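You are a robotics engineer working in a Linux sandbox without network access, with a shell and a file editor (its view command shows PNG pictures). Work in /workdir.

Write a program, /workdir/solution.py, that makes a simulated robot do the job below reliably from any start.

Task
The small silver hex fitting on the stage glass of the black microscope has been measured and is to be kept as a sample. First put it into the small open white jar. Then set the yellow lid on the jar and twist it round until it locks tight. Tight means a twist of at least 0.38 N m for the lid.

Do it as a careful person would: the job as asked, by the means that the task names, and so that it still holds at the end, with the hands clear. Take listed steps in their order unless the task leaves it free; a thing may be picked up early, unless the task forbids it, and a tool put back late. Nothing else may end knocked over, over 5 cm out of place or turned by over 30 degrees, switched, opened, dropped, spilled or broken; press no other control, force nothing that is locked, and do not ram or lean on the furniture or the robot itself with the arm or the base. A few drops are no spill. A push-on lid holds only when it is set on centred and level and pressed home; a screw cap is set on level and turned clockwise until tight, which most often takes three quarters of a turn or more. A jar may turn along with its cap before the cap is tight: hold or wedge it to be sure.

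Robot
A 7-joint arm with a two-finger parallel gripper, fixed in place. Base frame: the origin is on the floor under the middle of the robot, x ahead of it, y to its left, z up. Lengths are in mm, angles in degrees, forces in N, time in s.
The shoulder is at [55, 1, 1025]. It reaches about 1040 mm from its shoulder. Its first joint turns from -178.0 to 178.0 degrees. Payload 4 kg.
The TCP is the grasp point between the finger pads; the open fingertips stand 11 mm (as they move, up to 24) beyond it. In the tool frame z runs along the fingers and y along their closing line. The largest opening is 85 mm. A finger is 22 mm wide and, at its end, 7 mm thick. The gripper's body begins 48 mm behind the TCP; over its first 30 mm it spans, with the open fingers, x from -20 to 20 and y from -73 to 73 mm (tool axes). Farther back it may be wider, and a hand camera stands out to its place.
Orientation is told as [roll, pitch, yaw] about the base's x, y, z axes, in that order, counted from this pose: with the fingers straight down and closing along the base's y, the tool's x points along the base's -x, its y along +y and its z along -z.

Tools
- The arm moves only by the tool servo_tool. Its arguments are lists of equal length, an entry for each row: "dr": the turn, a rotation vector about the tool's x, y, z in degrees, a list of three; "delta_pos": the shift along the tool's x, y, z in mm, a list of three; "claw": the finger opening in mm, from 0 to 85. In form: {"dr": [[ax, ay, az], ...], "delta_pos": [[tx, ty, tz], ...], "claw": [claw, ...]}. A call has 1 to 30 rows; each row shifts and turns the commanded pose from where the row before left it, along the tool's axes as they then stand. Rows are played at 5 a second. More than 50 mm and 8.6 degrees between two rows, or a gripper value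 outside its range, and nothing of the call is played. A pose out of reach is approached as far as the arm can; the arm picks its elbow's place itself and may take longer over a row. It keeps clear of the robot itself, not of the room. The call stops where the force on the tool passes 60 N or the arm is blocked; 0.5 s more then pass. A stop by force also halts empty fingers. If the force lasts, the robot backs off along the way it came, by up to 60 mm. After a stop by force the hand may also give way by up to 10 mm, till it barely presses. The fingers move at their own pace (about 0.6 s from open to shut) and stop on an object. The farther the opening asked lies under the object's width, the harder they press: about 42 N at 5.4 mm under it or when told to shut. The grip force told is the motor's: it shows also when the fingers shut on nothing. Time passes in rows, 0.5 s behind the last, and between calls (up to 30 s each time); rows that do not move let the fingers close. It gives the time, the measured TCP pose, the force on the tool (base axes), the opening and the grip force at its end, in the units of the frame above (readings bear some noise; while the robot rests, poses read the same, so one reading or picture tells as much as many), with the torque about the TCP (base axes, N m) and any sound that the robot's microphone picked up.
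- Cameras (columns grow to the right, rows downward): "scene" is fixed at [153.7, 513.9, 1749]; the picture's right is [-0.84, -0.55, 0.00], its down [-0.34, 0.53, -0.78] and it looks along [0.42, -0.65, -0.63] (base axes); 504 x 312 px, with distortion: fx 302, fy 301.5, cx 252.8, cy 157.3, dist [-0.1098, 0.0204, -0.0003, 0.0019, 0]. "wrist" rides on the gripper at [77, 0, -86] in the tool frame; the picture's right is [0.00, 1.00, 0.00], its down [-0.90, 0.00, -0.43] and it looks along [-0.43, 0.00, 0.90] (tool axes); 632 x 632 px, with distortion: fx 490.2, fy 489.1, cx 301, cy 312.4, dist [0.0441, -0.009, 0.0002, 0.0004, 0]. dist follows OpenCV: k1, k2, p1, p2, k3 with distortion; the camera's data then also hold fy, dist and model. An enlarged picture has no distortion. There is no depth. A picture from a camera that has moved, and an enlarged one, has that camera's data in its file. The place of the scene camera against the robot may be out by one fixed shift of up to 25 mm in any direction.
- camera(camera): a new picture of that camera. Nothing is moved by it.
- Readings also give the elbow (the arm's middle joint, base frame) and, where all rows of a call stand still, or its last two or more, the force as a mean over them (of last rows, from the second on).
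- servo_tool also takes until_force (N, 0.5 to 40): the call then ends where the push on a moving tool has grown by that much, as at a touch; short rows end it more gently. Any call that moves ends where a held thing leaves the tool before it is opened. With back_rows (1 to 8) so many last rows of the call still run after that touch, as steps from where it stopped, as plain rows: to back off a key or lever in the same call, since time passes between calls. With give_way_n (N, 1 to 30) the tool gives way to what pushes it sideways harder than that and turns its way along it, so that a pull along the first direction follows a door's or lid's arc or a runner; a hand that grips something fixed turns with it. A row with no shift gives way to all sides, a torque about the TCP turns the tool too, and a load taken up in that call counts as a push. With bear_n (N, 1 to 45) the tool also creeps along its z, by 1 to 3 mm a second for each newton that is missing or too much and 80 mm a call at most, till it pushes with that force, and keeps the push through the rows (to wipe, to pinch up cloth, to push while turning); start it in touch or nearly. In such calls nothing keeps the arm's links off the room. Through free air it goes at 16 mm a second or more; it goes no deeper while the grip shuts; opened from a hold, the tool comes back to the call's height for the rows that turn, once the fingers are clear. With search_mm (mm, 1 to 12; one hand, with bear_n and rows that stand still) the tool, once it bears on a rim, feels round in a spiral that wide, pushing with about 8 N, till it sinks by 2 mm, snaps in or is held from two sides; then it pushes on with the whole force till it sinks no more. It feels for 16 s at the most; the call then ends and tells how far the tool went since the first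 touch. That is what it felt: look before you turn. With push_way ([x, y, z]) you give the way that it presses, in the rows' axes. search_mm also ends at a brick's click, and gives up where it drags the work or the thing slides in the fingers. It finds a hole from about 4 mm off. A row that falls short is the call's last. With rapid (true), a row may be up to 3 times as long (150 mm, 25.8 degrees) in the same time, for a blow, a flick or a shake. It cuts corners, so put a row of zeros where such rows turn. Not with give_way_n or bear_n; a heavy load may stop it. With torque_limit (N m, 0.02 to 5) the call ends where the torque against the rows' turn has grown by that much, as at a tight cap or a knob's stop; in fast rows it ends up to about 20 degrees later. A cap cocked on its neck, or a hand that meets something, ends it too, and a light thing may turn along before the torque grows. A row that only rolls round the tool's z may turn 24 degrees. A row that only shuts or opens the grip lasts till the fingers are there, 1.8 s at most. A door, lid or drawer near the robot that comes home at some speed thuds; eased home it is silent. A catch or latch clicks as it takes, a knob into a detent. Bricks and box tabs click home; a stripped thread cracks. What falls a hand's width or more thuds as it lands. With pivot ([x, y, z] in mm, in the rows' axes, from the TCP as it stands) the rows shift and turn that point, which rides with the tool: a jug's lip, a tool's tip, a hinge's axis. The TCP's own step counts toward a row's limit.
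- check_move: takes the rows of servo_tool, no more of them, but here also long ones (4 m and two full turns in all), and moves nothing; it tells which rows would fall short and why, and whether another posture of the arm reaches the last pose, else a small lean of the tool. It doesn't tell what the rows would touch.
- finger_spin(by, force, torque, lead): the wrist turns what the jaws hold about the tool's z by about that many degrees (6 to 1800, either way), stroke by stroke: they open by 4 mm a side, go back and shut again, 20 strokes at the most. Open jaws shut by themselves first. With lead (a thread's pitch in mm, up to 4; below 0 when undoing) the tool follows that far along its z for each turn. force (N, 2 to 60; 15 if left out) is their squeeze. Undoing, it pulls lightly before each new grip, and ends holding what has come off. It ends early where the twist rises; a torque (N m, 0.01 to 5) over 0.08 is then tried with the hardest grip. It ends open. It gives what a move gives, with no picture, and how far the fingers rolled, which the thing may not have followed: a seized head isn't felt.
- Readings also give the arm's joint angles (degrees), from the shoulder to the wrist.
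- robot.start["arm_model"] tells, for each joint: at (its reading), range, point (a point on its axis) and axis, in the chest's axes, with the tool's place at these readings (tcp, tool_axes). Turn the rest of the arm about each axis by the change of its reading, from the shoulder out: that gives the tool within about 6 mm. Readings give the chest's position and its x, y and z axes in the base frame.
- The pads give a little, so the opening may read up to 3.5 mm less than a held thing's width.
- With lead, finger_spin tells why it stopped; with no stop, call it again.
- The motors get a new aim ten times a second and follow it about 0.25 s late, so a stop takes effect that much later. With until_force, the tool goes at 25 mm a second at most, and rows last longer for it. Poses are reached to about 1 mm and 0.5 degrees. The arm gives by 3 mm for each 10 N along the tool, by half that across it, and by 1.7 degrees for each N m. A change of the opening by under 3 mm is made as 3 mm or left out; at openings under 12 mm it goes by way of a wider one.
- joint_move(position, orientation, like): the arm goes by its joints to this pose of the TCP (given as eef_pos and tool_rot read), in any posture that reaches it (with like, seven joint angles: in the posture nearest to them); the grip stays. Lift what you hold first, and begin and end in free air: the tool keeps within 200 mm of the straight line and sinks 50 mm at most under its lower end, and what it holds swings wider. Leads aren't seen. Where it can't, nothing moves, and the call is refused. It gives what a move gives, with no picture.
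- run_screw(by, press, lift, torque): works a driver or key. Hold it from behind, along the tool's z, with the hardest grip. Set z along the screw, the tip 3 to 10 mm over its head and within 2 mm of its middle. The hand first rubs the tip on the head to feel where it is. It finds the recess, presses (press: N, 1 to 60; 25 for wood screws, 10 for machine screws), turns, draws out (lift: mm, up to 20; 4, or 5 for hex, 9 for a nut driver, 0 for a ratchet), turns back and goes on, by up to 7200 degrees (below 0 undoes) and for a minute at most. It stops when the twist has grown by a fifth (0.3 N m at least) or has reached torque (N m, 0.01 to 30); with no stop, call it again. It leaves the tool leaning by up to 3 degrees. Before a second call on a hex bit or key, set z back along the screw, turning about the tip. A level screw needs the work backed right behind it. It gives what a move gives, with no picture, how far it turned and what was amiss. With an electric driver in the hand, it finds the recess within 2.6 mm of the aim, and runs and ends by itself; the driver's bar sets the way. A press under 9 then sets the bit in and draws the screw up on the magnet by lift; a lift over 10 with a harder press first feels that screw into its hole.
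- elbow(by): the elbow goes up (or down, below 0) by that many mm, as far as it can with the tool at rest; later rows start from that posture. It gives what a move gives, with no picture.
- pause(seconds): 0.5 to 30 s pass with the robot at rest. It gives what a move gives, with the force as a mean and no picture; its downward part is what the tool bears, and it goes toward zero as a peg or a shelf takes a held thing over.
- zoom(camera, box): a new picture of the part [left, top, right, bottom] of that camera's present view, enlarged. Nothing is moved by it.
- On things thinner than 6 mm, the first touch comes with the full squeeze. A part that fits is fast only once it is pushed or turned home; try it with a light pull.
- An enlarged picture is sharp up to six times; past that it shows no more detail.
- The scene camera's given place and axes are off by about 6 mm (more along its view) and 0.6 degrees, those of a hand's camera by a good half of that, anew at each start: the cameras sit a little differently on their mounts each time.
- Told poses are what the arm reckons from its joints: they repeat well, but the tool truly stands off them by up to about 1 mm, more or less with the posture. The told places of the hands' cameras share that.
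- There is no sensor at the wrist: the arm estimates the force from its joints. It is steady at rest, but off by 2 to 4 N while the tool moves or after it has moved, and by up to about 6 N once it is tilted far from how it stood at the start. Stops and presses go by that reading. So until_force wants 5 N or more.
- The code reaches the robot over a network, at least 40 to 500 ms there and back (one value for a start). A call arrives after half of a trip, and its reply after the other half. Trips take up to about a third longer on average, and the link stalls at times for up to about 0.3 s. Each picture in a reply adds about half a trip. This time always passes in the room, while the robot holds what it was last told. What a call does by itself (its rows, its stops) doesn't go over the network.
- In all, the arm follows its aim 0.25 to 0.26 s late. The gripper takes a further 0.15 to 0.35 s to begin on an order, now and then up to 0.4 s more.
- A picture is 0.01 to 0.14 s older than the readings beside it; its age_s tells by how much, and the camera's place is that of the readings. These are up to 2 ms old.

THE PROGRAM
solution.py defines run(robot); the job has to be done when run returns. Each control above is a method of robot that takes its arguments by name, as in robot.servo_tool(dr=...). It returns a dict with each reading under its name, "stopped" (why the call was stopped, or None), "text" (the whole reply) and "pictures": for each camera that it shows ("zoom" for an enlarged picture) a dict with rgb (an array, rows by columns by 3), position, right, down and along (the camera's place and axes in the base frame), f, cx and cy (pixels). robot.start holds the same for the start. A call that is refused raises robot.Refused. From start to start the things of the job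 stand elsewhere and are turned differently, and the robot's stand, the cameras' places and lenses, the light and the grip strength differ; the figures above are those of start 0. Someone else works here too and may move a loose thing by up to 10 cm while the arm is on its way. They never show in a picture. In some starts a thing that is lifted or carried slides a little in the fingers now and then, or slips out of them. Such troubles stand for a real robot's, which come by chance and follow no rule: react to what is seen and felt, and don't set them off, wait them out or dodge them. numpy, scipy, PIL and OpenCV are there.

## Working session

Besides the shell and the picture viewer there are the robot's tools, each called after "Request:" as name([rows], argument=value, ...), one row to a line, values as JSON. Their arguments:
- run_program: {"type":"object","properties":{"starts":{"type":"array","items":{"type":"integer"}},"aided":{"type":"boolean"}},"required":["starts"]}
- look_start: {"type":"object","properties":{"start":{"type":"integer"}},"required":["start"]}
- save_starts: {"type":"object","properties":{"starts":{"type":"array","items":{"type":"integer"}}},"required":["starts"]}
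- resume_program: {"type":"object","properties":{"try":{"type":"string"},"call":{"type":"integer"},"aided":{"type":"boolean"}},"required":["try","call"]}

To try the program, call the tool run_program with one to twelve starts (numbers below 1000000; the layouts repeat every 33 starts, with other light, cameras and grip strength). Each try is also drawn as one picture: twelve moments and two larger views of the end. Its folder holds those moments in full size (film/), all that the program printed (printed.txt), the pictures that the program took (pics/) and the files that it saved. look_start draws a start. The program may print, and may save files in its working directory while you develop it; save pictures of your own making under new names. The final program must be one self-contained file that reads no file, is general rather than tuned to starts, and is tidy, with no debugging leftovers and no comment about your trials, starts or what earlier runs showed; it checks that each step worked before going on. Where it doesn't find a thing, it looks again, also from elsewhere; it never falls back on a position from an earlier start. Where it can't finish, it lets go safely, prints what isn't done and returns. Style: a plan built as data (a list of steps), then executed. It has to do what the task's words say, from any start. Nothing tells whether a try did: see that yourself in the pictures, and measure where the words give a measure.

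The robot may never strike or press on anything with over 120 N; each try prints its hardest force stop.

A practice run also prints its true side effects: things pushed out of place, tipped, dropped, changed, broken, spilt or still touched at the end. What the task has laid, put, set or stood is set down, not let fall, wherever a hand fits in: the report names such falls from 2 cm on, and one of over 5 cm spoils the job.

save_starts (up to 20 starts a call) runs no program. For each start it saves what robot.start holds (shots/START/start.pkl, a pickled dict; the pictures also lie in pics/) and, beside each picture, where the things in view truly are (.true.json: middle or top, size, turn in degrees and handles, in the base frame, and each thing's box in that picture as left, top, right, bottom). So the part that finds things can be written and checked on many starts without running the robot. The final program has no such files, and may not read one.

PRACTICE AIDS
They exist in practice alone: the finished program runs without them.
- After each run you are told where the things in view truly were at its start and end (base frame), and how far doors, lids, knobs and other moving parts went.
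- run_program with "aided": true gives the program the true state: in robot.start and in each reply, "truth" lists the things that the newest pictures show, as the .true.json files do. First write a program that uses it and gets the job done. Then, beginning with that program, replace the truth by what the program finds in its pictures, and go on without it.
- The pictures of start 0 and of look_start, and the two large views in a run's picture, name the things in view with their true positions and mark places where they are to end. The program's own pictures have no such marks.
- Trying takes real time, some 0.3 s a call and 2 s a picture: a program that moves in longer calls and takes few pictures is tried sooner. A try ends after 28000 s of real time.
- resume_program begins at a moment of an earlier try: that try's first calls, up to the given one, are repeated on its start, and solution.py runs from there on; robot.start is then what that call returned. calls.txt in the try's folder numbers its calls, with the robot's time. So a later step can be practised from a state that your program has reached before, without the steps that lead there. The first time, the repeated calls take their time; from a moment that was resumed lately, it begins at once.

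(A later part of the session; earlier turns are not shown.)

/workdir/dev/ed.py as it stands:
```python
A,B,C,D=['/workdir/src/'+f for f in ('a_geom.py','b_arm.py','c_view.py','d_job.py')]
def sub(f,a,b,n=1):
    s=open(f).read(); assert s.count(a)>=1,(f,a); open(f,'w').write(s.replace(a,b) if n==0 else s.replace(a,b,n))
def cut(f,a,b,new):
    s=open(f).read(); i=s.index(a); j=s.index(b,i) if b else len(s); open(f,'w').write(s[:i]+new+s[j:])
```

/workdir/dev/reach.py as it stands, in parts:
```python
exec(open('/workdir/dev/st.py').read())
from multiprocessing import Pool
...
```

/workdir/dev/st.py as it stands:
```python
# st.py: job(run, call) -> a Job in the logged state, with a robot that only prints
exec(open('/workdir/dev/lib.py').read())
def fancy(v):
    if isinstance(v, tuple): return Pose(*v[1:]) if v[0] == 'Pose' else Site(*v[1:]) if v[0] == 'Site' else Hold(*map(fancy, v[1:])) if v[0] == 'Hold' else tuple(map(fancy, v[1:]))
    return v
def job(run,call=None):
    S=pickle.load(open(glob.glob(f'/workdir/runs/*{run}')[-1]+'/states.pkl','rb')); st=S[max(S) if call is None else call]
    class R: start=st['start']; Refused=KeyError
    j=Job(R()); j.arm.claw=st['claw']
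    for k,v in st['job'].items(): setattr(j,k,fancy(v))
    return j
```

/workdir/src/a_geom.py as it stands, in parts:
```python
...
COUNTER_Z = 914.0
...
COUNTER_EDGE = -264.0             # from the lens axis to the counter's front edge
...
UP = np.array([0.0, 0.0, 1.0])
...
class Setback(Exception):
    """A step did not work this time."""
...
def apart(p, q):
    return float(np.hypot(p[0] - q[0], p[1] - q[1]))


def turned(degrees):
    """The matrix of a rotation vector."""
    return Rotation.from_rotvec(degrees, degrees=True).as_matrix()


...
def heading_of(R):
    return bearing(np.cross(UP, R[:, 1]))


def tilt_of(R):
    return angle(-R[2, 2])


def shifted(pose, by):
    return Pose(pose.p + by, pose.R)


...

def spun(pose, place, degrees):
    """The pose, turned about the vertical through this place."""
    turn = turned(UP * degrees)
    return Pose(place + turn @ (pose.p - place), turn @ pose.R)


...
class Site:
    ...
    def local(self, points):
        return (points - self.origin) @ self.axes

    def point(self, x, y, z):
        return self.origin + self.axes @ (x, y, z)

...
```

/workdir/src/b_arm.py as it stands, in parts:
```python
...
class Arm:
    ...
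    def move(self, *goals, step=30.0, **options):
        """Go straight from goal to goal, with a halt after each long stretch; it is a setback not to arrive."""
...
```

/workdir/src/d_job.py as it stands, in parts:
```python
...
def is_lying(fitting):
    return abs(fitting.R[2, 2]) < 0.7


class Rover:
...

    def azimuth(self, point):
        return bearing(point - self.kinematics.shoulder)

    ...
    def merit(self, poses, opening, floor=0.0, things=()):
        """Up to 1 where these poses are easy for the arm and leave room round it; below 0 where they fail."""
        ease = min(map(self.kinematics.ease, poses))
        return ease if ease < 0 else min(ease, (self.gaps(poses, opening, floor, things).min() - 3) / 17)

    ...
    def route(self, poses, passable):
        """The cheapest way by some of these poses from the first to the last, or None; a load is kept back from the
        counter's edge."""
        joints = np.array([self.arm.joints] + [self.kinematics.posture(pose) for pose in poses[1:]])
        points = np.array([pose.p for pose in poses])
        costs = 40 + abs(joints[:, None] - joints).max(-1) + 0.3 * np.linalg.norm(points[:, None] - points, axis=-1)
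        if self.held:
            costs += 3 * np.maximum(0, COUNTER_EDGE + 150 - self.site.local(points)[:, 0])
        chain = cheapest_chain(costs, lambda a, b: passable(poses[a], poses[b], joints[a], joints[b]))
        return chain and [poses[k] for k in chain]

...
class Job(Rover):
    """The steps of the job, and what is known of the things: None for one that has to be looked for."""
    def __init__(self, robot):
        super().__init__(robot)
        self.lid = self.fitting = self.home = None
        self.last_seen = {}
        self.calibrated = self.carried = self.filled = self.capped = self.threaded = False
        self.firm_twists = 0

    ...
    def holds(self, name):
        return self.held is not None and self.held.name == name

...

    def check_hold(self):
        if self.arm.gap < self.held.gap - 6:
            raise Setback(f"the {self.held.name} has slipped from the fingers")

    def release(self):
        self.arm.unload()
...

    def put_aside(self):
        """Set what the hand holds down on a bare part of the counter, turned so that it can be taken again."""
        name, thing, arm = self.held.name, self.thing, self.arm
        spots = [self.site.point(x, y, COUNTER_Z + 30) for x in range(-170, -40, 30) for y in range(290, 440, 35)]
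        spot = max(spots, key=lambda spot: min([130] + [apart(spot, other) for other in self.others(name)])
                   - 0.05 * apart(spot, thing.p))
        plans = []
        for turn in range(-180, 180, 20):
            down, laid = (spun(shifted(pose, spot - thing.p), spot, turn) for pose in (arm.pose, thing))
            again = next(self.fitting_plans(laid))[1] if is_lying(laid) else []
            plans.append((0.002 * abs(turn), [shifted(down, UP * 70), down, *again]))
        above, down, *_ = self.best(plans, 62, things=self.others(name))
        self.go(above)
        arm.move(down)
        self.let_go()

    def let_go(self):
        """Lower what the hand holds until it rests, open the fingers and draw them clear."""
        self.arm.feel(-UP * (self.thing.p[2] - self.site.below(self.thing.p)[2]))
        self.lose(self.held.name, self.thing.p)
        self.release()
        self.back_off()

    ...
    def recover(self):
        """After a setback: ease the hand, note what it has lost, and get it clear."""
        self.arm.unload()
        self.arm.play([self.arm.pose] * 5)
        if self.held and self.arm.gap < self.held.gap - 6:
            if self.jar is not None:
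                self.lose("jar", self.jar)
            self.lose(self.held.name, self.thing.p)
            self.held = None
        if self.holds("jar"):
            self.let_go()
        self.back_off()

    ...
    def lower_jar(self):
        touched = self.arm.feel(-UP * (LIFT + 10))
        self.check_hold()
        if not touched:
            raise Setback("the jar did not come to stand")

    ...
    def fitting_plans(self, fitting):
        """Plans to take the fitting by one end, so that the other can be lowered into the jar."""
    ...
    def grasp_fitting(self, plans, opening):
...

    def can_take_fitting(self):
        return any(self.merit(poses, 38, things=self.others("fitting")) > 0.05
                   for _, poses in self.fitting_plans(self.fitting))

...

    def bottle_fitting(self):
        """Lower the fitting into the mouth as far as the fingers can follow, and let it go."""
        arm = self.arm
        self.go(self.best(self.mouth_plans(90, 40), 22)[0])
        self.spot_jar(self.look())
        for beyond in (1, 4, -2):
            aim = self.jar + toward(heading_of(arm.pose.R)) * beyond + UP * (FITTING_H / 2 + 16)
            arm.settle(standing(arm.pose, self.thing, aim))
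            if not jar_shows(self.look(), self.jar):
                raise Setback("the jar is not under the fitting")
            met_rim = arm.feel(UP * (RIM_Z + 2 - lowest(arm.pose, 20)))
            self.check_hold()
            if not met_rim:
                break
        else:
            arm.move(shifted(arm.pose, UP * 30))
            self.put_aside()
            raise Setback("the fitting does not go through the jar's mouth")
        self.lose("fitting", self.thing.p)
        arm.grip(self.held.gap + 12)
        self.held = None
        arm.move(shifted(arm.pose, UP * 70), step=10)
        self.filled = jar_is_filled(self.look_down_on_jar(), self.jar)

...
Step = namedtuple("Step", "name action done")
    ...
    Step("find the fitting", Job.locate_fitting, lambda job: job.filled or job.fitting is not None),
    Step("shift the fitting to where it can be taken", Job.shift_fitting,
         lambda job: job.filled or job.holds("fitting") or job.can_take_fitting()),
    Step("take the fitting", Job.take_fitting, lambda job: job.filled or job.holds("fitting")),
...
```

```bash
cd /workdir; cp -r src dev/src_v8; cat > /tmp/e.py <<'E'
exec(open('dev/ed.py').read())
sub(D,'costs += 3 * np.maximum(0, COUNTER_EDGE + 150 - self.site.local(points)[:, 0])','costs += 2 * np.maximum(0, COUNTER_EDGE + 230 - self.site.local(points)[:, 0])')
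sub(D,'''                if self.held:
                    raise
                continue''','''                self.check_hold()
                continue''')
sub(D,'''    def check_hold(self):
        if self.arm.gap < self.held.gap - 6:
            raise Setback(f"the {self.held.name} has slipped from the fingers")

''','')
sub(D,'''    def azimuth(self, point):''','''    def has_slipped(self):
        return self.held is not None and self.arm.gap < self.held.gap - 6

    def check_hold(self):
        if self.has_slipped():
            raise Setback(f"the {self.held.name} has slipped from the fingers")

    def azimuth(self, point):''')
sub(D,'if self.held and self.arm.gap < self.held.gap - 6:','if self.has_slipped():')
cut(D,'    def put_aside(self):','    def let_go(self):','''    def put_aside(self):
        """Set what the hand holds down on a bare part of the counter, if possible so that it is easy to take again."""
        thing, others, plans = self.thing, self.others(self.held.name), []
        for x, y, turn in itertools.product(range(-160, -30, 40), range(280, 440, 50), range(-180, 180, 20)):
            spot = self.site.point(x, y, COUNTER_Z + 30)
            down, laid = (spun(shifted(pose, spot - thing.p), spot, turn) for pose in (self.arm.pose, thing))
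            again = next(self.fitting_plans(laid))[1] if is_lying(laid) else []
            free = min([130] + [apart(spot, other) for other in others])
            cost, poses = 0.002 * abs(turn) + 0.001 * apart(spot, thing.p) - 0.02 * free, [shifted(down, UP * 70), down]
            plans += [(cost, poses + again), (cost + 2, poses)]
        above, down, *_ = self.best(plans, 62, COUNTER_Z - 10, others)
        self.go(above)
        self.arm.move(down)
        self.let_go()

''')
cut(D,'    def can_take_fitting(self):','    def bottle_fitting(self):','''    def fitting_is_handy(self):
        """Whether the fitting is held by its end, or lies so that it can be taken there."""
        if self.held:
            return self.held_by_end
        return any(self.merit(poses, 38, things=self.others("fitting")) > 0.05
                   for _, poses in self.fitting_plans(self.fitting))

    def shift_fitting(self):
        self.held_by_end = False
        if not self.held:
            self.grasp_fitting(self.shifting_plans, 50)
        self.put_aside()

    def take_fitting(self):
        self.held_by_end = True
        self.grasp_fitting(self.fitting_plans, 38)

''')
sub(D,'''    Step("shift the fitting to where it can be taken", Job.shift_fitting,
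         lambda job: job.filled or job.holds("fitting") or job.can_take_fitting()),''','''    Step("shift the fitting to where it can be taken", Job.shift_fitting,
         lambda job: job.filled or job.fitting_is_handy()),''')
sub(D,'self.calibrated = self.carried = self.filled = self.capped = self.threaded = False','self.calibrated = self.held_by_end = self.carried = self.filled = self.capped = self.threaded = False')
E
python /tmp/e.py; cat dev/lib.py; cat > /tmp/t.py <<'E'
exec(open('dev/st.py').read())
import time
j=job('078_start31',86)
print(j.held.name, j.site.local(j.jar), j.site.local(j.lid), j.site.origin)
def go(p): print('go',j.site.local(p.p),heading_of(p.R)-j.site.yaw,tilt_of(p.R)); raise SystemExit
b=j.best
def best(plans,*a):
    t=time.time(); r=b(plans,*a); print(len(plans),len(r),time.time()-t,j.merit(r,*a), sum(j.merit(p,*a)>0 for c,p in plans[::2]), sum(j.merit(p,*a)>0 for c,p in plans[1::2])); return r
j.best=best; j.go=go
j.put_aside()
E
python /tmp/t.py
```

```text
import glob,pickle,json,time,sys
exec(''.join(open(f).read() for f in sorted(glob.glob('/workdir/src/*.py'))))
np.set_printoptions(precision=2,suppress=True,linewidth=200)
sys.path.insert(0,'/workdir/dev')
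from mos import mosaic
def TT(s):
    T={}
    for c in('scene','wrist'):
        for t in json.load(open(f'/workdir/shots/{s}/pics/000_{c}.true.json'))['things']: T.setdefault(t['name'],t)
    return T
def V(p,mount=np.zeros(6)):
    return View(p['pic']) if p['tag']=='scene' else View(p['pic'],Pose(*p['pose']),p['gap'],mount)
SH=np.array([60,0,1025.])
JAR='yellow-lidded specimen jar'; STAGE='measuring microscope stage'; FIT='hex fitting'
fitting [-186.52  410.38  972.  ] [-181.72  527.94  921.5 ] [ 639.02 -200.01    0.  ]
576 4 0.8133442401885986 0.033975952892107364 2 14
go [-131.07  288.81 1036.8 ] -38.595613621122666 75.100092879127
```

```bash
cd /workdir; cat > /tmp/e.py <<'E'
exec(open('dev/ed.py').read())
sub(A,'''def spun(pose, place, degrees):
    """The pose, turned about the vertical through this place."""
    turn = turned(UP * degrees)
''','''def spun(pose, place, degrees, axis=UP):
    """The pose, turned about this axis through this place."""
    turn = turned(axis * degrees)
''')
cut(D,'    def put_aside(self):','    def let_go(self):','''    def put_aside(self):
        """Set what the hand holds down on a bare part of the counter, if possible so that it is easy to take again."""
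        hand, thing, others, plans = self.arm.pose, self.thing, self.others(self.held.name), []
        spots = [self.site.point(x, y, COUNTER_Z + 30) for x in range(-160, -30, 40) for y in range(280, 440, 50)]
        for spot, turn, steeper in itertools.product(spots, range(-180, 180, 20), (0, 30)):
            down, laid = (spun(spun(shifted(pose, spot - thing.p), spot, -steeper, hand.R[:, 1]), spot, turn)
                          for pose in (hand, thing))
            free = min([130] + [apart(spot, other) for other in others])
            cost = 0.002 * abs(turn) + 0.02 * steeper + 0.001 * apart(spot, thing.p) - 0.02 * free
            again = next(self.fitting_plans(laid))[1] if is_lying(laid) else []
            plans += [(cost, [shifted(down, UP * 70), down, *again]), (cost + 2, [shifted(down, UP * 70), down])]
        above, down, *_ = self.best(plans, 62, COUNTER_Z - 10, others)
        self.go(above)
        self.arm.move(down)
        self.let_go()

''')
E
python /tmp/e.py; python /tmp/t.py; cat dev/mock.py | head -150
```

```text
fitting [-186.52  410.38  972.  ] [-181.72  527.94  921.5 ] [ 639.02 -200.01    0.  ]
1152 4 2.148568630218506 0.9544788519303905 43 104
go [-160.68  280.51 1040.82] -38.595613621122666 45.100109736963624
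# mock.py [starts] [seed]: the plan on a kinematic stand-in; tells setbacks and the least clearances
exec(open('/workdir/dev/lib.py').read())
import io,traceback
from multiprocessing import Pool
SITES=pickle.load(open('/workdir/dev/sites2.pkl','rb'))
LAY=pickle.load(open('/workdir/dev/layouts.pkl','rb'))
GRAY=np.full((632,632,3),100,np.uint8)
class Refused(Exception): pass
class World:
    Refused=Refused
    def __init__(w,s,seed):
        w.start=dict(pickle.load(open(f'/workdir/shots/{s}/start.pkl','rb'))); w.K=Kinematics(w.start)
        w.site=Site(*SITES[s]); w.rng=np.random.default_rng(seed*100+s); w.seed=seed
        w.th={'jar':Pose(at(LAY[s]['jar'],RIM_Z),np.eye(3)),'lid':Pose(at(LAY[s]['lid'],COUNTER_Z+7.5),np.eye(3)),'fitting':Pose(at(LAY[s]['fit'],GLASS_Z+15),np.eye(3))}
        w.home=w.th['jar'].p; w.filled=w.capped=False; w.held=None; w.gap=85.; w.q=np.array(w.start['joint angles'],float); w.pose=w.K.pose(w.q)
        w.low=(999,''); w.link=(999,''); w.short=[]; w.n=0; w.moved=None; w.first=True
        w.event=w.rng.integers(25,130) if 0<seed<100 else -1; w.drop=seed>=100
    def reaches(w,pose):
        q=w.K.posture(pose); return q[3]>12 and np.all(q>w.K.limits[:,0])and np.all(q<w.K.limits[:,1])
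    def where(w): return next(f.name for f in traceback.extract_stack()[::-1] if f.name in vars(Job) and f.name!='grasp_fitting')
    def visit(w,pose,q=None,free=False):
        if w.held: w.th[w.held]=moved_with(pose,w.pose,w.th[w.held])
        w.pose=pose; w.q=w.K.posture(pose) if q is None else q
        if w.first: return
        c=w.site.clearance([pose],max(1,round(w.gap/5)*5),COUNTER_Z-6).min()
        if c<w.low[0]: w.low=(round(c),w.where())
        P=w.K.links(w.q); c=w.site.distance(P).min()-65; P=P[5:]
        over=w.site.local(P)[:,0]>COUNTER_EDGE-60
        if over.any(): c=min(c,(P[over,2]-65-CLUTTER_Z).min()+30)
        if c<w.link[0]: w.link=(round(c),w.where())
        if not w.reaches(pose) and w.where() not in w.short: w.short.append(w.where())
    def reply(w,stopped=None):
        w.n+=1
        if w.n>=w.event>0 and not w.moved: w.shove()
        return {'eef_pos':w.pose.p.tolist(),'tool_rot':Rotation.from_matrix(w.pose.R@TOOL_AT_ZERO).as_euler('xyz',degrees=True).tolist(),'joint angles':w.q.tolist(),'wrist_force':[0,0,0],'ft_torque':[0,0,0],'finger_gap':w.gap,'stopped':stopped}
    def shove(w):
        name=w.rng.choice(['jar','jar','lid','fitting'])
        if name==w.held or name=='lid' and w.capped or name=='fitting' and w.filled or np.linalg.norm(w.th[name].p-w.pose.p)<130: return
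        p=w.th[name].p+toward(w.rng.uniform(0,360))*w.rng.uniform(40,100); x,y,z=w.site.local(p)
        if name=='fitting':
            if z>1000 and (abs(x)>100 or abs(y)>190): return
        elif x<COUNTER_EDGE+30 or x>60 or y>480 or w.site.distance(at(p,950))<30 or any(apart(p,t.p)<60 for k,t in w.th.items() if k!=name and k!='fitting' and not w.capped): return
        w.th[name]=Pose(p,w.th[name].R); w.moved=f'{name}->{x:.0f},{y:.0f}'
        if name=='jar': w.home=None
    def blocked(w,pose):
        if not w.held: return w.gap<5 and w.capped and (pose.p+pose.R[:,2]*FINGERTIP)[2]<CAPPED_Z-1.5
        t=moved_with(pose,w.pose,w.th[w.held]).p
        if w.held=='jar': x,y,_=w.site.local(t); return t[2]<RIM_Z-.5 or y<170 and x>BASE_FRONT-JAR_R+.5
        if w.held=='lid': return t[2]<(970 if apart(t,w.th['jar'].p)<5 else COUNTER_Z+7)
        return t[2]<w.site.below(t)[2]+(12 if is_lying(w.th['fitting']) else 15)
    def servo_tool(w,dr,delta_pos,claw,until_force=None,**kw):
        for r,d in zip(dr,delta_pos):
            assert np.linalg.norm(d)<=50 and (np.linalg.norm(r)<=8.6 or np.linalg.norm(r[:2])<.1 and abs(r[2])<=24)
            pose=Pose(w.pose.p+w.pose.R@d,w.pose.R@turned(r))
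            if until_force and w.blocked(pose): return w.reply('touch')
            w.visit(pose)
            if w.drop and w.held=='fitting' and w.where()=='bottle_fitting' and w.rng.random()<.12:
                w.drop=False; t=w.th['fitting'].p
                for _ in range(200):
                    p=w.site.below(t+at(w.rng.normal(0,40,2),0)); x,y,z=w.site.local(p)
                    if x>COUNTER_EDGE+15 and w.site.distance(p+UP*16)>15 and min(apart(p,w.th[k].p) for k in ('jar','lid'))>45: break
                tilt=w.rng.choice([0,99,99,99,180]); w.th['fitting']=Pose(p+UP*RESTS[tilt],turned(UP*w.rng.uniform(0,360))@turned((0,tilt,0))@turned(UP*30))
                w.held=None; w.gap=0; w.moved=f'drop {x:.0f},{y:.0f},{z:.0f} t{tilt} h{wrap(bearing(w.th["fitting"].R[:,2])-w.site.yaw):.0f}'
                return w.reply('left the tool')
        c=claw[-1]
        if w.held and c>w.gap:
            t=w.th[w.held].p
            if w.held=='fitting' and apart(t,w.th['jar'].p)<5: w.filled=True
            if w.held=='fitting' and not w.filled: f=w.th['fitting']; w.th['fitting']=Pose(w.site.below(t)+UP*(12.2 if is_lying(f) else 15),f.R)
            if w.held=='lid' and apart(t,w.th['jar'].p)<5: w.capped=True
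            if w.held=='jar': w.th['jar']=Pose(at(t,RIM_Z),np.eye(3))
            w.held=None
        if not w.held:
            old,w.gap=w.gap,c
            for name,width,off in (('jar',47 if w.capped else 41,0),('lid',47,0),('fitting',20,6)):
                if name=='lid' and w.capped or name=='fitting' and w.filled: continue
                if c<width<old and np.linalg.norm(w.th[name].p+w.th[name].R[:,2]*off-w.pose.p-w.pose.R[:,2]*15)<(22 if off else 9): w.held,w.gap=name,width
        return w.reply()
    def joint_move(w,position,orientation,like):
        if np.linalg.norm(w.K.links(np.array(like))[:,:2]-MAST,axis=1).min()<112: raise Refused('mast')
        for q in np.linspace(w.q,like,15): w.visit(w.K.pose(q),q)
        w.visit(Pose(np.array(position),Rotation.from_euler('xyz',orientation,degrees=True).as_matrix()@TOOL_AT_ZERO)); w.first=False
        return w.reply()
    def check_move(w,dr,delta_pos,claw):
        pose=w.pose
        for r,d in zip(dr,delta_pos):
            pose=Pose(pose.p+pose.R@d,pose.R@turned(r))
            if not w.K.reaches(pose): return {'would fall short':1}
        return {}
    def camera(w,camera):
        R=w.pose.R; a=R@unit(CAMERA_AIM)
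        return {'pictures':{'wrist':dict(rgb=GRAY,position=w.pose.p+R@CAMERA,right=R[:,1],down=np.cross(a,R[:,1]),along=a,f=490,cx=301,cy=312)}}
    def sees(w,view,p,r,least=.5):
        P=p+circle(r,12); ok=np.isfinite(view.sample(view.light,P))&((P-view.position)@view.axes[:,2]>0)
        ok&=(w.site.distance(np.linspace(P+UP*3,view.position,40)).min(0)>0)
        return ok.mean()>=least
def one(a):
    s,seed=a; w=World(s,seed); G=globals()
    def near(p,q,reach): return np.abs(p-q)[:2].max()<reach+4
    G['find_glass']=lambda v,sh: w.site if w.sees(v,at(w.site.origin,GLASS_Z),75,.8) else None
    G['mount_error']=lambda vs,c: np.zeros(6) if len(vs)>2 else None
    G['find_jar']=lambda v,n,r: w.th['jar'].p if not w.capped and near(w.th['jar'].p,n,r) and w.sees(v,w.th['jar'].p,20,.4) else None
    def lid(v,n,r,top):
        p=at(w.th['jar'].p,CAPPED_Z-7.5) if w.capped else w.th['lid'].p
        return p if abs(p[2]+7.5-top)<5 and near(p,n,r) and w.sees(v,p,20) else None
    G['find_lid']=lid
    G['find_fitting']=lambda v,n,r,*a: w.th['fitting'] if not w.filled and abs(w.th['fitting'].p[2]-15-n[2])<5 and near(w.th['fitting'].p,n,r) and w.sees(v,w.th['fitting'].p+UP*5,5) else None
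    G['pick_out_fitting']=lambda v,P: w.th['fitting'] if len(P) and not w.filled and np.linalg.norm(P+UP*14-w.th['fitting'].p,axis=1).min()<12 and w.sees(v,w.th['fitting'].p+UP*5,5) else None
    G['find_held_lid']=lambda v,e: e
    G['jar_shows']=lambda v,rim: apart(rim,w.th['jar'].p)<5
    G['jar_is_filled']=lambda v,rim: w.filled
    Job.twist=lambda j,t: .5
    out=io.StringIO(); t=time.process_time()
    with contextlib.redirect_stdout(out):
        try: run(w)
        except Exception: traceback.print_exc(file=out)
    L=[l for l in out.getvalue().split('\n') if l and not l.startswith('The lid bore')]; ok=L[-1].startswith('The fitting is in')
    off=0 if w.home is None else apart(w.home,w.th['jar'].p)
    c=Counter(L[:-1] if ok else L)
    bad=not ok or len(L)>1+2*bool(w.moved) or off>45 or w.low[0]<3 or w.link[0]<10 or bool(w.short)
    return bad,f"{s}/{seed} {'ok' if ok else 'FAIL'} n{w.n} {time.process_time()-t:.0f}s off{off:.0f} hand{w.low} link{w.link} {w.short or ''} {w.moved or ''} "+' | '.join(f'{v}x {k[:110]}' for k,v in c.items())
if __name__=='__main__':
    S=eval(sys.argv[1]) if len(sys.argv)>1 else range(33); seeds=eval(sys.argv[2]) if len(sys.argv)>2 else [0]
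    with Pool() as p: R=p.map(one,[(s,k) for k in seeds for s in S],1)
    for l in [l for bad,l in R if bad or len(sys.argv)>3][:14]: print(l[:330])
    print(sum(b for b,_ in R),'bad of',len(R))
```

```bash
cd /workdir; (timeout 1500 python dev/mock.py "range(33)" "[100,101]" > /tmp/mock1.txt 2>&1 &) ; sh dev/mk.sh dev/harness.py; cat src/c_view.py
```

```text
class View:
    """A picture and its camera. For the wrist camera, mount is its error in the tool frame: shift and turn."""

    def __init__(self, picture, hand=None, gap=None, mount=np.zeros(6)):
        self.picture, self.hand, self.gap = picture, hand, gap
        self.focal = np.array([picture["f"], picture.get("fy", picture["f"])])
        self.middle = np.array([picture["cx"], picture["cy"]])
        self.lens = np.array(picture.get("dist", np.zeros(5)), float)
        self.remount(mount)
        rgb = picture["rgb"].astype(np.float32)
        self.light = np.log(rgb.mean(2) + 10)
        yellow = np.log((rgb[..., 1] + 10) / (rgb[..., 2] + 10))
        self.yellow = yellow - np.median(yellow)
        self.hidden = np.zeros(self.light.shape, np.float32)
        if hand is not None:
            for part in finger_parts(gap):
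                part = np.vstack([part, part + (0, 4 * np.sign(part[0, 1]), 0)])
                outline = cv2.convexHull(self.project(hand.p + part @ hand.R.T).clip(-3000, 3000).astype(np.int32))
                cv2.fillConvexPoly(self.hidden, outline, np.nan)

    def remount(self, mount):
        self.position = np.array(self.picture["position"], float)
        self.axes = np.column_stack([self.picture[name] for name in ("right", "down", "along")])
        if self.hand is not None:
            self.position = self.position + self.hand.R @ mount[:3]
            self.axes = turned(self.hand.R @ mount[3:]) @ self.axes

    def project(self, points):
        ray = (points - self.position) @ self.axes
        x, y = np.moveaxis(np.clip(ray[..., :2] / np.maximum(ray[..., 2:], 1e-3), -9, 9), -1, 0)
        k1, k2, p1, p2, _ = self.lens
        r2 = np.minimum(x * x + y * y, 1.6)
        gain = 1 + k1 * r2 + k2 * r2 * r2
        bent = np.stack([x * gain + 2 * p1 * x * y + p2 * (r2 + 2 * x * x),
                         y * gain + 2 * p2 * x * y + p1 * (r2 + 2 * y * y)], -1)
        return self.middle + self.focal * bent

    def on_level(self, pixels, z):
        """Where the rays of these pixels meet the level z."""
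        flat = ((np.asarray(pixels, float) - self.middle) / self.focal).reshape(-1, 1, 2)
        flat = cv2.undistortPoints(flat, np.eye(3), self.lens)[:, 0]
        rays = np.column_stack([flat, np.ones(len(flat))]) @ self.axes.T
        return self.position + rays * (z - self.position[2]) / rays[:, 2:]

    def edges(self):
        """For each pixel a complex number: its size tells how sharp an edge is there, half its angle the way across."""
        down, right = np.gradient(gaussian_filter(self.light, 0.7))
        change = (right + 1j * down) ** 2
        return gaussian_filter(change, 0.6) / (gaussian_filter(abs(change), 0.6) + 0.015 ** 2)

    def detail(self, finest, coarsest):
        """How much the light varies between these two sizes in pixels."""
        return abs(gaussian_filter(self.light, finest) - gaussian_filter(self.light, coarsest))

    def sample(self, image, points):
        """The image's values at these points of the room; NaN where they are out of sight."""
        u, v = np.moveaxis(self.project(points), -1, 0)
        return map_coordinates(image + self.hidden, [v, u], order=1, cval=np.nan)


def average(values, least=0.5):
    """The mean along the last axis of what is in sight; NaN where too little of it is."""
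    seen = np.isfinite(values)
    mean = np.where(seen, values, 0).sum(-1) / np.maximum(seen.sum(-1), 1)
    return np.where(seen.mean(-1) >= least, mean, np.nan)


def search(score, centre, spans, steps, refinements=0):
    """The best place on a grid, then on ever finer ones round it, and its score."""
    steps = np.array(steps, float)
    for _ in range(refinements + 1):
        places = grid(centre, spans, steps).reshape(-1, len(steps))
        scores = np.concatenate([score(places[k:k + 4000]) for k in range(0, len(places), 4000)])
        scores = np.nan_to_num(scores, nan=-9.0)
        centre, spans, steps = places[scores.argmax()], steps, steps / 3
    return centre, float(scores.max())


def peaks(places, scores, count, spacing):
    """So many of the best places, apart from each other; those without a score above 0 are left out."""
    scores = np.nan_to_num(scores)
    for _ in range(count):
        if np.any(scores > 0):
            place = places[scores.argmax()]
            scores = scores * (np.linalg.norm(places - place, axis=1) > spacing)
            yield place


def placed(shape, places):
    """Copies of a shape's points at places (x, y) or (x, y, yaw)."""
    yaw = np.radians(places[:, 2:3]) if places.shape[1] > 2 else np.zeros((len(places), 1))
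    c, s, (x, y, z) = np.cos(yaw), np.sin(yaw), shape.T
    return np.stack([places[:, :1] + c * x - s * y, places[:, 1:2] + s * x + c * y, z + 0 * c], -1)


def square(half, z, count):
    along = np.linspace(-0.85, 0.85, count) * GLASS_HALF
    return np.array([p for a in along for side in (-half, half) for p in ((a, side, z), (side, a, z))])


def find_glass(view, shoulder):
    """The microscope's frame, from the light square of glass on the black stage; or None."""
    pane = at_level(grid((0, 0), (55, 55), (27.5, 27.5)), GLASS_Z)
    wings = at_level(grid((0, 0), (100, 195), (20, 15)), GLASS_Z)
    wings = wings[abs(wings[:, 1]) > 125]

    def light(shape, places):
        return view.sample(view.light, placed(shape, places))

    def contrast(places):
        glass, black = light(pane, places), light(square(97, GLASS_Z, 6), places)
        spread = sum(average(abs(part - average(part)[:, None])) for part in (glass, black))
        return average(glass, 0.7) - average(black, 0.7) - 1.5 * spread

    def edges(width):
        inside, outside = square(GLASS_HALF - width, GLASS_Z, 12), square(GLASS_HALF + width, GLASS_Z, 12)
        return lambda places: average(np.clip(light(inside, places) - light(outside, places), -0.6, 0.6), 0.8)

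    place, score = search(contrast, (*shoulder[:2], 0), (1000, 1000, 30), (20, 20, 30))
    place, _ = search(edges(8), place, (28, 28, 45), (4, 4, 3))
    place, sharpness = search(edges(2.5), place, (8, 8, 4), (1.6, 1.6, 1), 2)
    view.debug = (score, sharpness)
    if score < 0.25 or sharpness < 0.33:
        return None
    ahead = bearing(at(place, 0) - shoulder)
    ways = np.array([(*place[:2], ahead + wrap(place[2] + turn - ahead, 180)) for turn in (0, 90)])
    tone = np.nanmedian(light(square(97, GLASS_Z, 6), ways))
    unlike_stage = np.nan_to_num(average(np.minimum(abs(light(wings, ways) - tone), 0.7), 0.2), nan=0.3)
    view.debug += tuple(unlike_stage)
    way = ways[np.argmin(unlike_stage + 0.004 * abs(ways[:, 2] - ahead))]
    return Site(way[:2], way[2])


def find_jar(view, near, reach):
    """The middle of the open jar's rim, from the white rim, the dark mouth and the orange band; or None."""
    facing = bearing(view.position - near)
    front = circle(1.0, 24)[np.cos(np.radians(np.arange(24) * 15 - facing)) > 0.2]

    def ring(image, radius, places, count=24):
        return view.sample(image, placed(circle(radius, count) + UP * RIM_Z, places))

    def looks(places):
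        mouth = average(ring(view.light, 19.5, places)) - average(ring(view.light, 11, places, 8))
        band = average(view.sample(view.yellow, placed(front * 22.5 + UP * (RIM_Z - 14), places)))
        band = band - average(ring(view.yellow, 16, places, 8))
        return np.minimum(mouth, 2.5 * band)

    def rim(places):
        top = ring(view.light, 19.5, places, 60)
        return average(np.clip(2 * top - ring(view.light, 17.3, places, 60) - ring(view.light, 21.7, places, 60),
                               -0.8, 0.8), 0.3)

    places = grid(near[:2], (reach, reach), (2.5, 2.5)).reshape(-1, 2)
    fits = [search(rim, place, (5, 5), (0.8, 0.8), 2) for place in peaks(places, looks(places), 5, 10)]
    place, sharpness = max(fits, key=lambda fit: fit[1], default=(None, 0))
    view.debug = (sharpness,)
    return at(place, RIM_Z) if sharpness > 0.5 else None


def lid_outline(view, middles, axis, width):
    """How sharply yellow ends at the outline of a lid with this axis, for each of these middles."""
    across = unit(np.cross(axis, view.axes[:, 0]))
    out = circle(1.0, 48) @ np.array([across, np.cross(axis, across), axis])
    facing = out @ (view.position - middles.mean(0)) > LID_R
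    bottom, top = LID_R * out - LID_H / 2 * axis, (LID_R - 1) * out + LID_H / 2 * axis
    edge = middles[:, None] + np.where(facing[:, None], bottom, top)
    inside, outside = (view.sample(view.yellow, edge + out * d) for d in (-width, width))
    return average(np.clip(inside - outside, -0.7, 0.7), 0.35)


def find_lid(view, near, reach, top):
    """The middle of the lid, lying level with its top at this height; or None."""
    def disc(places):
        inside = view.sample(view.yellow, placed(np.vstack([circle(17, 8), circle(7, 3)]) + UP * top, places))
        return average(np.minimum(inside, 0.8), 0.7)

    def outline(width):
        return lambda places: lid_outline(view, at_level(places, top - LID_H / 2), UP, width)

    place, yellow = search(disc, near[:2], (reach, reach), (5, 5))
    place, _ = search(outline(4), place, (20, 20), (2, 2))
    place, sharpness = search(outline(1.2), place, (4, 4), (0.8, 0.8), 2)
    view.debug = (yellow, sharpness)
    return at(place, top - LID_H / 2) if yellow > 0.5 and sharpness > 0.3 else None


def fitting_edges(sight):
    """Points on the edges of an upright fitting that are seen from this direction, and the ways along the edges."""
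    corners, side = circle(HEX_R, 6), unit(np.cross(UP, sight) + 1e-6) * STUB_R
    lines = [(corners[k - 1] + z * UP, corners[k] + z * UP) for k in range(6) for z in (0, HEX_H)]
    lines += [(corner, corner + HEX_H * UP) for corner in corners]
    lines += [(s * side + z * UP, s * side + (z + 9) * UP) for s in (-1, 1) for z in (HEX_H, HEX_H + 9)]
    points = [a + (b - a) * t for a, b in lines for t in (0.2, 0.4, 0.6, 0.8)]
    along = [b - a for a, b in lines for _ in range(4)]
    for radius, z, count in ((STUB_R - 0.3, FITTING_H, 24), (BORE_R, FITTING_H, 12), (STUB_R, HEX_H, 20)):
        points += list(circle(radius, count) + z * UP)
        along += list(np.cross(UP, circle(1, count)))
    ray = np.array(points)[:, None] + np.arange(1, 36)[:, None] * sight
    flats = (ray @ (circle(1, 12)[1::2]).T).max(-1)
    radius, z = np.hypot(ray[..., 0], ray[..., 1]), ray[..., 2]
    solid = (z > 0.2) & ((flats < 12.7) & (z < HEX_H - 0.2) | (radius < STUB_R - 0.5) & (z < FITTING_H - 0.2))
    return np.array(points)[~solid.any(1)], np.array(along)[~solid.any(1)]


def fitting_faces(sight):
    """Points on the flat faces of an upright fitting that are turned toward this direction."""
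    faces = [(UP, circle(7.3, 12) + FITTING_H * UP), (-UP, np.vstack([circle(9, 12), circle(4, 6)]))]
    faces += [(out, [13 * out + aside * np.cross(UP, out) + z * UP for aside in (-3, 0, 3) for z in (4, 7)])
              for out in circle(1, 12)[1::2]]
    return np.vstack([points for out, points in faces if out @ sight > 0.35])


def fit_fitting(view, tilt, heading, near, reach, step, refinements=0):
    """The best score and pose of a fitting that rests so near this place: the picture has edges along its edges,
    and none on its faces."""
    axes, z = turned(UP * heading) @ turned((0, tilt, 0)) @ turned(UP * 30), near[2] + RESTS[tilt]
    middle = at(near, z)
    sight = unit(view.position - middle) @ axes
    (points, along), faces = fitting_edges(sight), fitting_faces(sight)
    points, faces = ((part - UP * FITTING_H / 2) @ axes.T for part in (points, faces))
    runs = view.project(middle + points + 0.1 * along @ axes.T) - view.project(middle + points)
    expected = -np.exp(2j * np.arctan2(runs[:, 1], runs[:, 0]))

    def likeness(places):
        on_edges, on_faces = (view.sample(view.edges, at_level(places, z)[:, None] + part) for part in (points, faces))
        return np.nan_to_num((on_edges / expected).real).mean(1) - 0.3 * np.nan_to_num(abs(on_faces), nan=0.5).mean(1)

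    place, score = search(likeness, near[:2], (reach, reach), (step, step), refinements)
    return score, Pose(at(place, z), axes)


def match_fitting(view, near, reach):
    """The best score and pose of the fitting's middle, as it stands or lies on the level of near."""
    ways = [(tilt, heading) for tilt in RESTS for heading in range(0, 360 if tilt % 180 else 60, 20)]
    rough = [(*fit_fitting(view, *way, near, reach, 2.0), *way) for way in ways]
    return max((fit_fitting(view, tilt, heading + turn, at(pose.p, near[2]), 2.4, 0.8, 1)
                for _, pose, tilt, heading in sorted(rough, key=lambda fit: -fit[0])[:3] for turn in (-8, -4, 0, 4, 8)),
               key=lambda fit: fit[0])


def find_fitting(view, near, reach):
    """The fitting's pose in a near view, or None."""
    score, pose = match_fitting(view, near, reach)
    view.debug = (score, angle(pose.R[2, 2]))
    return pose if score > 0.33 else None


def pick_out_fitting(view, places):
    """The fitting's pose at one of these many places, trying those with the finest detail first; or None."""
    promise = view.sample(gaussian_filter(view.detail(0.8, 1.6), 6), places + UP * FITTING_H / 2)
    colour, best = np.ptp(np.log(view.picture["rgb"] + 10.0), axis=2), (0.35, None)
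    for place in peaks(places, promise, 14, 16):
        score, pose = match_fitting(view, place, 14)
        if score > best[0] and average(view.sample(colour, pose.p + circle(8) @ view.axes.T)) < 0.28:
            best = score, pose
        if best[0] > 0.45:
            break
    view.debug = (best[0],)
    return best[1]


def find_held_lid(view, expected):
    """The pose of the lid's middle between the fingers, where it may have slid or swung; or None."""
    plane, fits = view.hand.R[:, [0, 2]].T, []
    for swing in range(-24, 25, 2):
        axes = turned(view.hand.R[:, 1] * swing) @ expected.R

        def outline(width):
            return lambda shifts: lid_outline(view, expected.p + shifts @ plane, axes[:, 2], width)

        shift, _ = search(outline(1.5), (0, 0), (12, 12), (1, 1))
        shift, score = search(outline(0.6), shift, (2, 2), (0.4, 0.4))
        fits.append((score - 0.01 * abs(swing) - 0.01 * np.linalg.norm(shift),
                     Pose(expected.p + shift @ plane, axes)))
    score, pose = max(fits, key=lambda fit: fit[0])
    view.debug = (score,)
    return pose if score > 0.2 else None


def jar_shows(view, rim):
    """Whether the jar's orange band shows where it would be with its rim there."""
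    front = np.array([toward(bearing(view.position - rim) + a) for a in range(-40, 41, 5)])
    band = max(average(view.sample(view.yellow, rim + front * 22.5 - UP * drop), 0.2) for drop in range(10, 19))
    view.debug = (band,)
    return band > 0.3


def jar_is_filled(view, rim):
    """Whether something shows through the jar's mouth, against its plain floor."""
    floor = at_level(grid(rim[:2], (20, 20), (1, 1)), COUNTER_Z + 4)
    mouth = floor + (view.position - floor) * (RIM_Z - floor[0, 2]) / (view.position[2] - floor[0, 2])
    seen = (np.hypot(*(floor - rim)[:, :2].T) < 19) & (np.hypot(*(mouth - rim)[:, :2].T) < MOUTH_R - 4)
    edges = np.nanpercentile(view.sample(view.detail(1.5, 4), floor[seen]), 95)
    view.debug = (edges,)
    return bool(edges > 0.07)


def fingertip_pixels(views):
    """The tips of the open fingers, which show alike in all views: their places in the tool frame, and pixels."""
    view, light = views[0], np.mean([view.light for view in views], axis=0)
    hand, half = view.hand, view.gap / 2 - 0.3
    edges = np.array([((9.5, half + y, 10), (1, 0, 1)) for y in (1, 1.5, 2, 3.5, 5)]
                     + [((x, half, 11), (0, -1, 0)) for x in range(-6, 7, 3)]
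                     + [((-10.7, half, z), (0, -1, 0)) for z in range(-14, 3, 4)]
                     + [((10.7, half + 1.6, z), (0, 1, 0)) for z in range(-14, 3, 4)])
    points, to_light = np.moveaxis(np.vstack([edges, edges * (1, -1, 1)]), 1, 0)

    def pixels(points, errors):
        """Each row of errors is a shift of the fingers and their turn about the tool's z."""
        skew = np.radians(errors[:, None, 3:]) * np.cross(UP, points)
        return view.project(hand.p + (points + errors[:, None, :3] + skew) @ hand.R.T)

    def contrast(width):
        def score(errors):
            bright, dark = (map_coordinates(light, pixels(points + d * to_light, errors).T[::-1], order=1)
                            for d in (width, -width))
            return np.clip(bright - dark, -0.9, 0.9).mean(0)
        return score

    error, _ = search(contrast(0.9), np.zeros(4), (14, 14, 18, 0), (1, 1, 1, 1))
    error, _ = search(contrast(0.3), error, (2, 1.2, 2.4, 2), (0.4, 0.3, 0.4, 0.4), 2)
    tips = np.array([(0, -half, 10), (0, half, 10)])
    view.debug = (*error, _)
    return tips, pixels(tips, error[None])[0]


def mount_error(views, centre):
    """The wrist camera's error on its mount, from the fingertips and from how the counter's grain shifts
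    between the views; or None."""
    spots = grid(centre[:2], (200, 200), (1, 1))
    ground = at_level(spots, COUNTER_Z).reshape(*spots.shape[:2], 3)
    maps = [view.sample(view.light - gaussian_filter(view.light, 12), ground) for view in views]
    pairs = []
    for (i, first), (j, second) in itertools.combinations(enumerate(maps), 2):
        ours, theirs = [], []
        for r, c in itertools.product(range(32, 370, 24), repeat=2):
            patch, field = first[r - 16:r + 17, c - 16:c + 17], second[r - 30:r + 31, c - 30:c + 31]
            if np.isnan(patch).any() or np.isnan(field).any():
                continue
            match = cv2.matchTemplate(field, patch, cv2.TM_CCOEFF_NORMED)
            a, b = np.unravel_index(match.argmax(), match.shape)
            if match[a, b] > 0.7 and 0 < a < 28 and 0 < b < 28:
                shift = [(lo - hi) / (2 * (lo + hi - 2 * peak)) for lo, peak, hi in
                         (match[a - 1:a + 2, b], match[a, b - 1:b + 2])]
                ours.append(ground[r, c])
                theirs.append(ground[r, c] + (a - 14 + shift[0], b - 14 + shift[1], 0))
        if len(ours) >= 8:
            pairs.append((views[i], views[i].project(np.array(ours)), views[j], views[j].project(np.array(theirs))))

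    def misfit(errors):
        """The errors are those of the mount and, last, of the counter's height as the arm reckons it."""
        for view in views:
            view.remount(errors[:6])
        z = COUNTER_Z + errors[6]
        gaps = np.concatenate([(a.on_level(u, z) - b.on_level(v, z))[:, :2].ravel() for a, u, b, v in pairs])
        fingers = 5 * np.mean([view.project(view.hand.p + tips @ view.hand.R.T) - pixels for view in views], 0).ravel()
        return np.concatenate([np.tanh(gaps / 3) * 3 * np.sqrt(1600 / len(gaps)), fingers,
                               errors * (0.5, 0.5, 0.5, 4, 4, 4, 2)])

    if len(pairs) < 3:
        return None
    tips, pixels = fingertip_pixels(views)
    fit = least_squares(misfit, np.zeros(7), x_scale=(1, 1, 1, 0.2, 0.2, 0.2, 1))
    views[0].debug = (len(pairs), len(fit.fun), np.median(abs(fit.fun)), *fit.fun[-11:-7] / 5, fit.x[6])
    return fit.x[:6] if np.median(abs(misfit(fit.x))) < 1.0 else None
```

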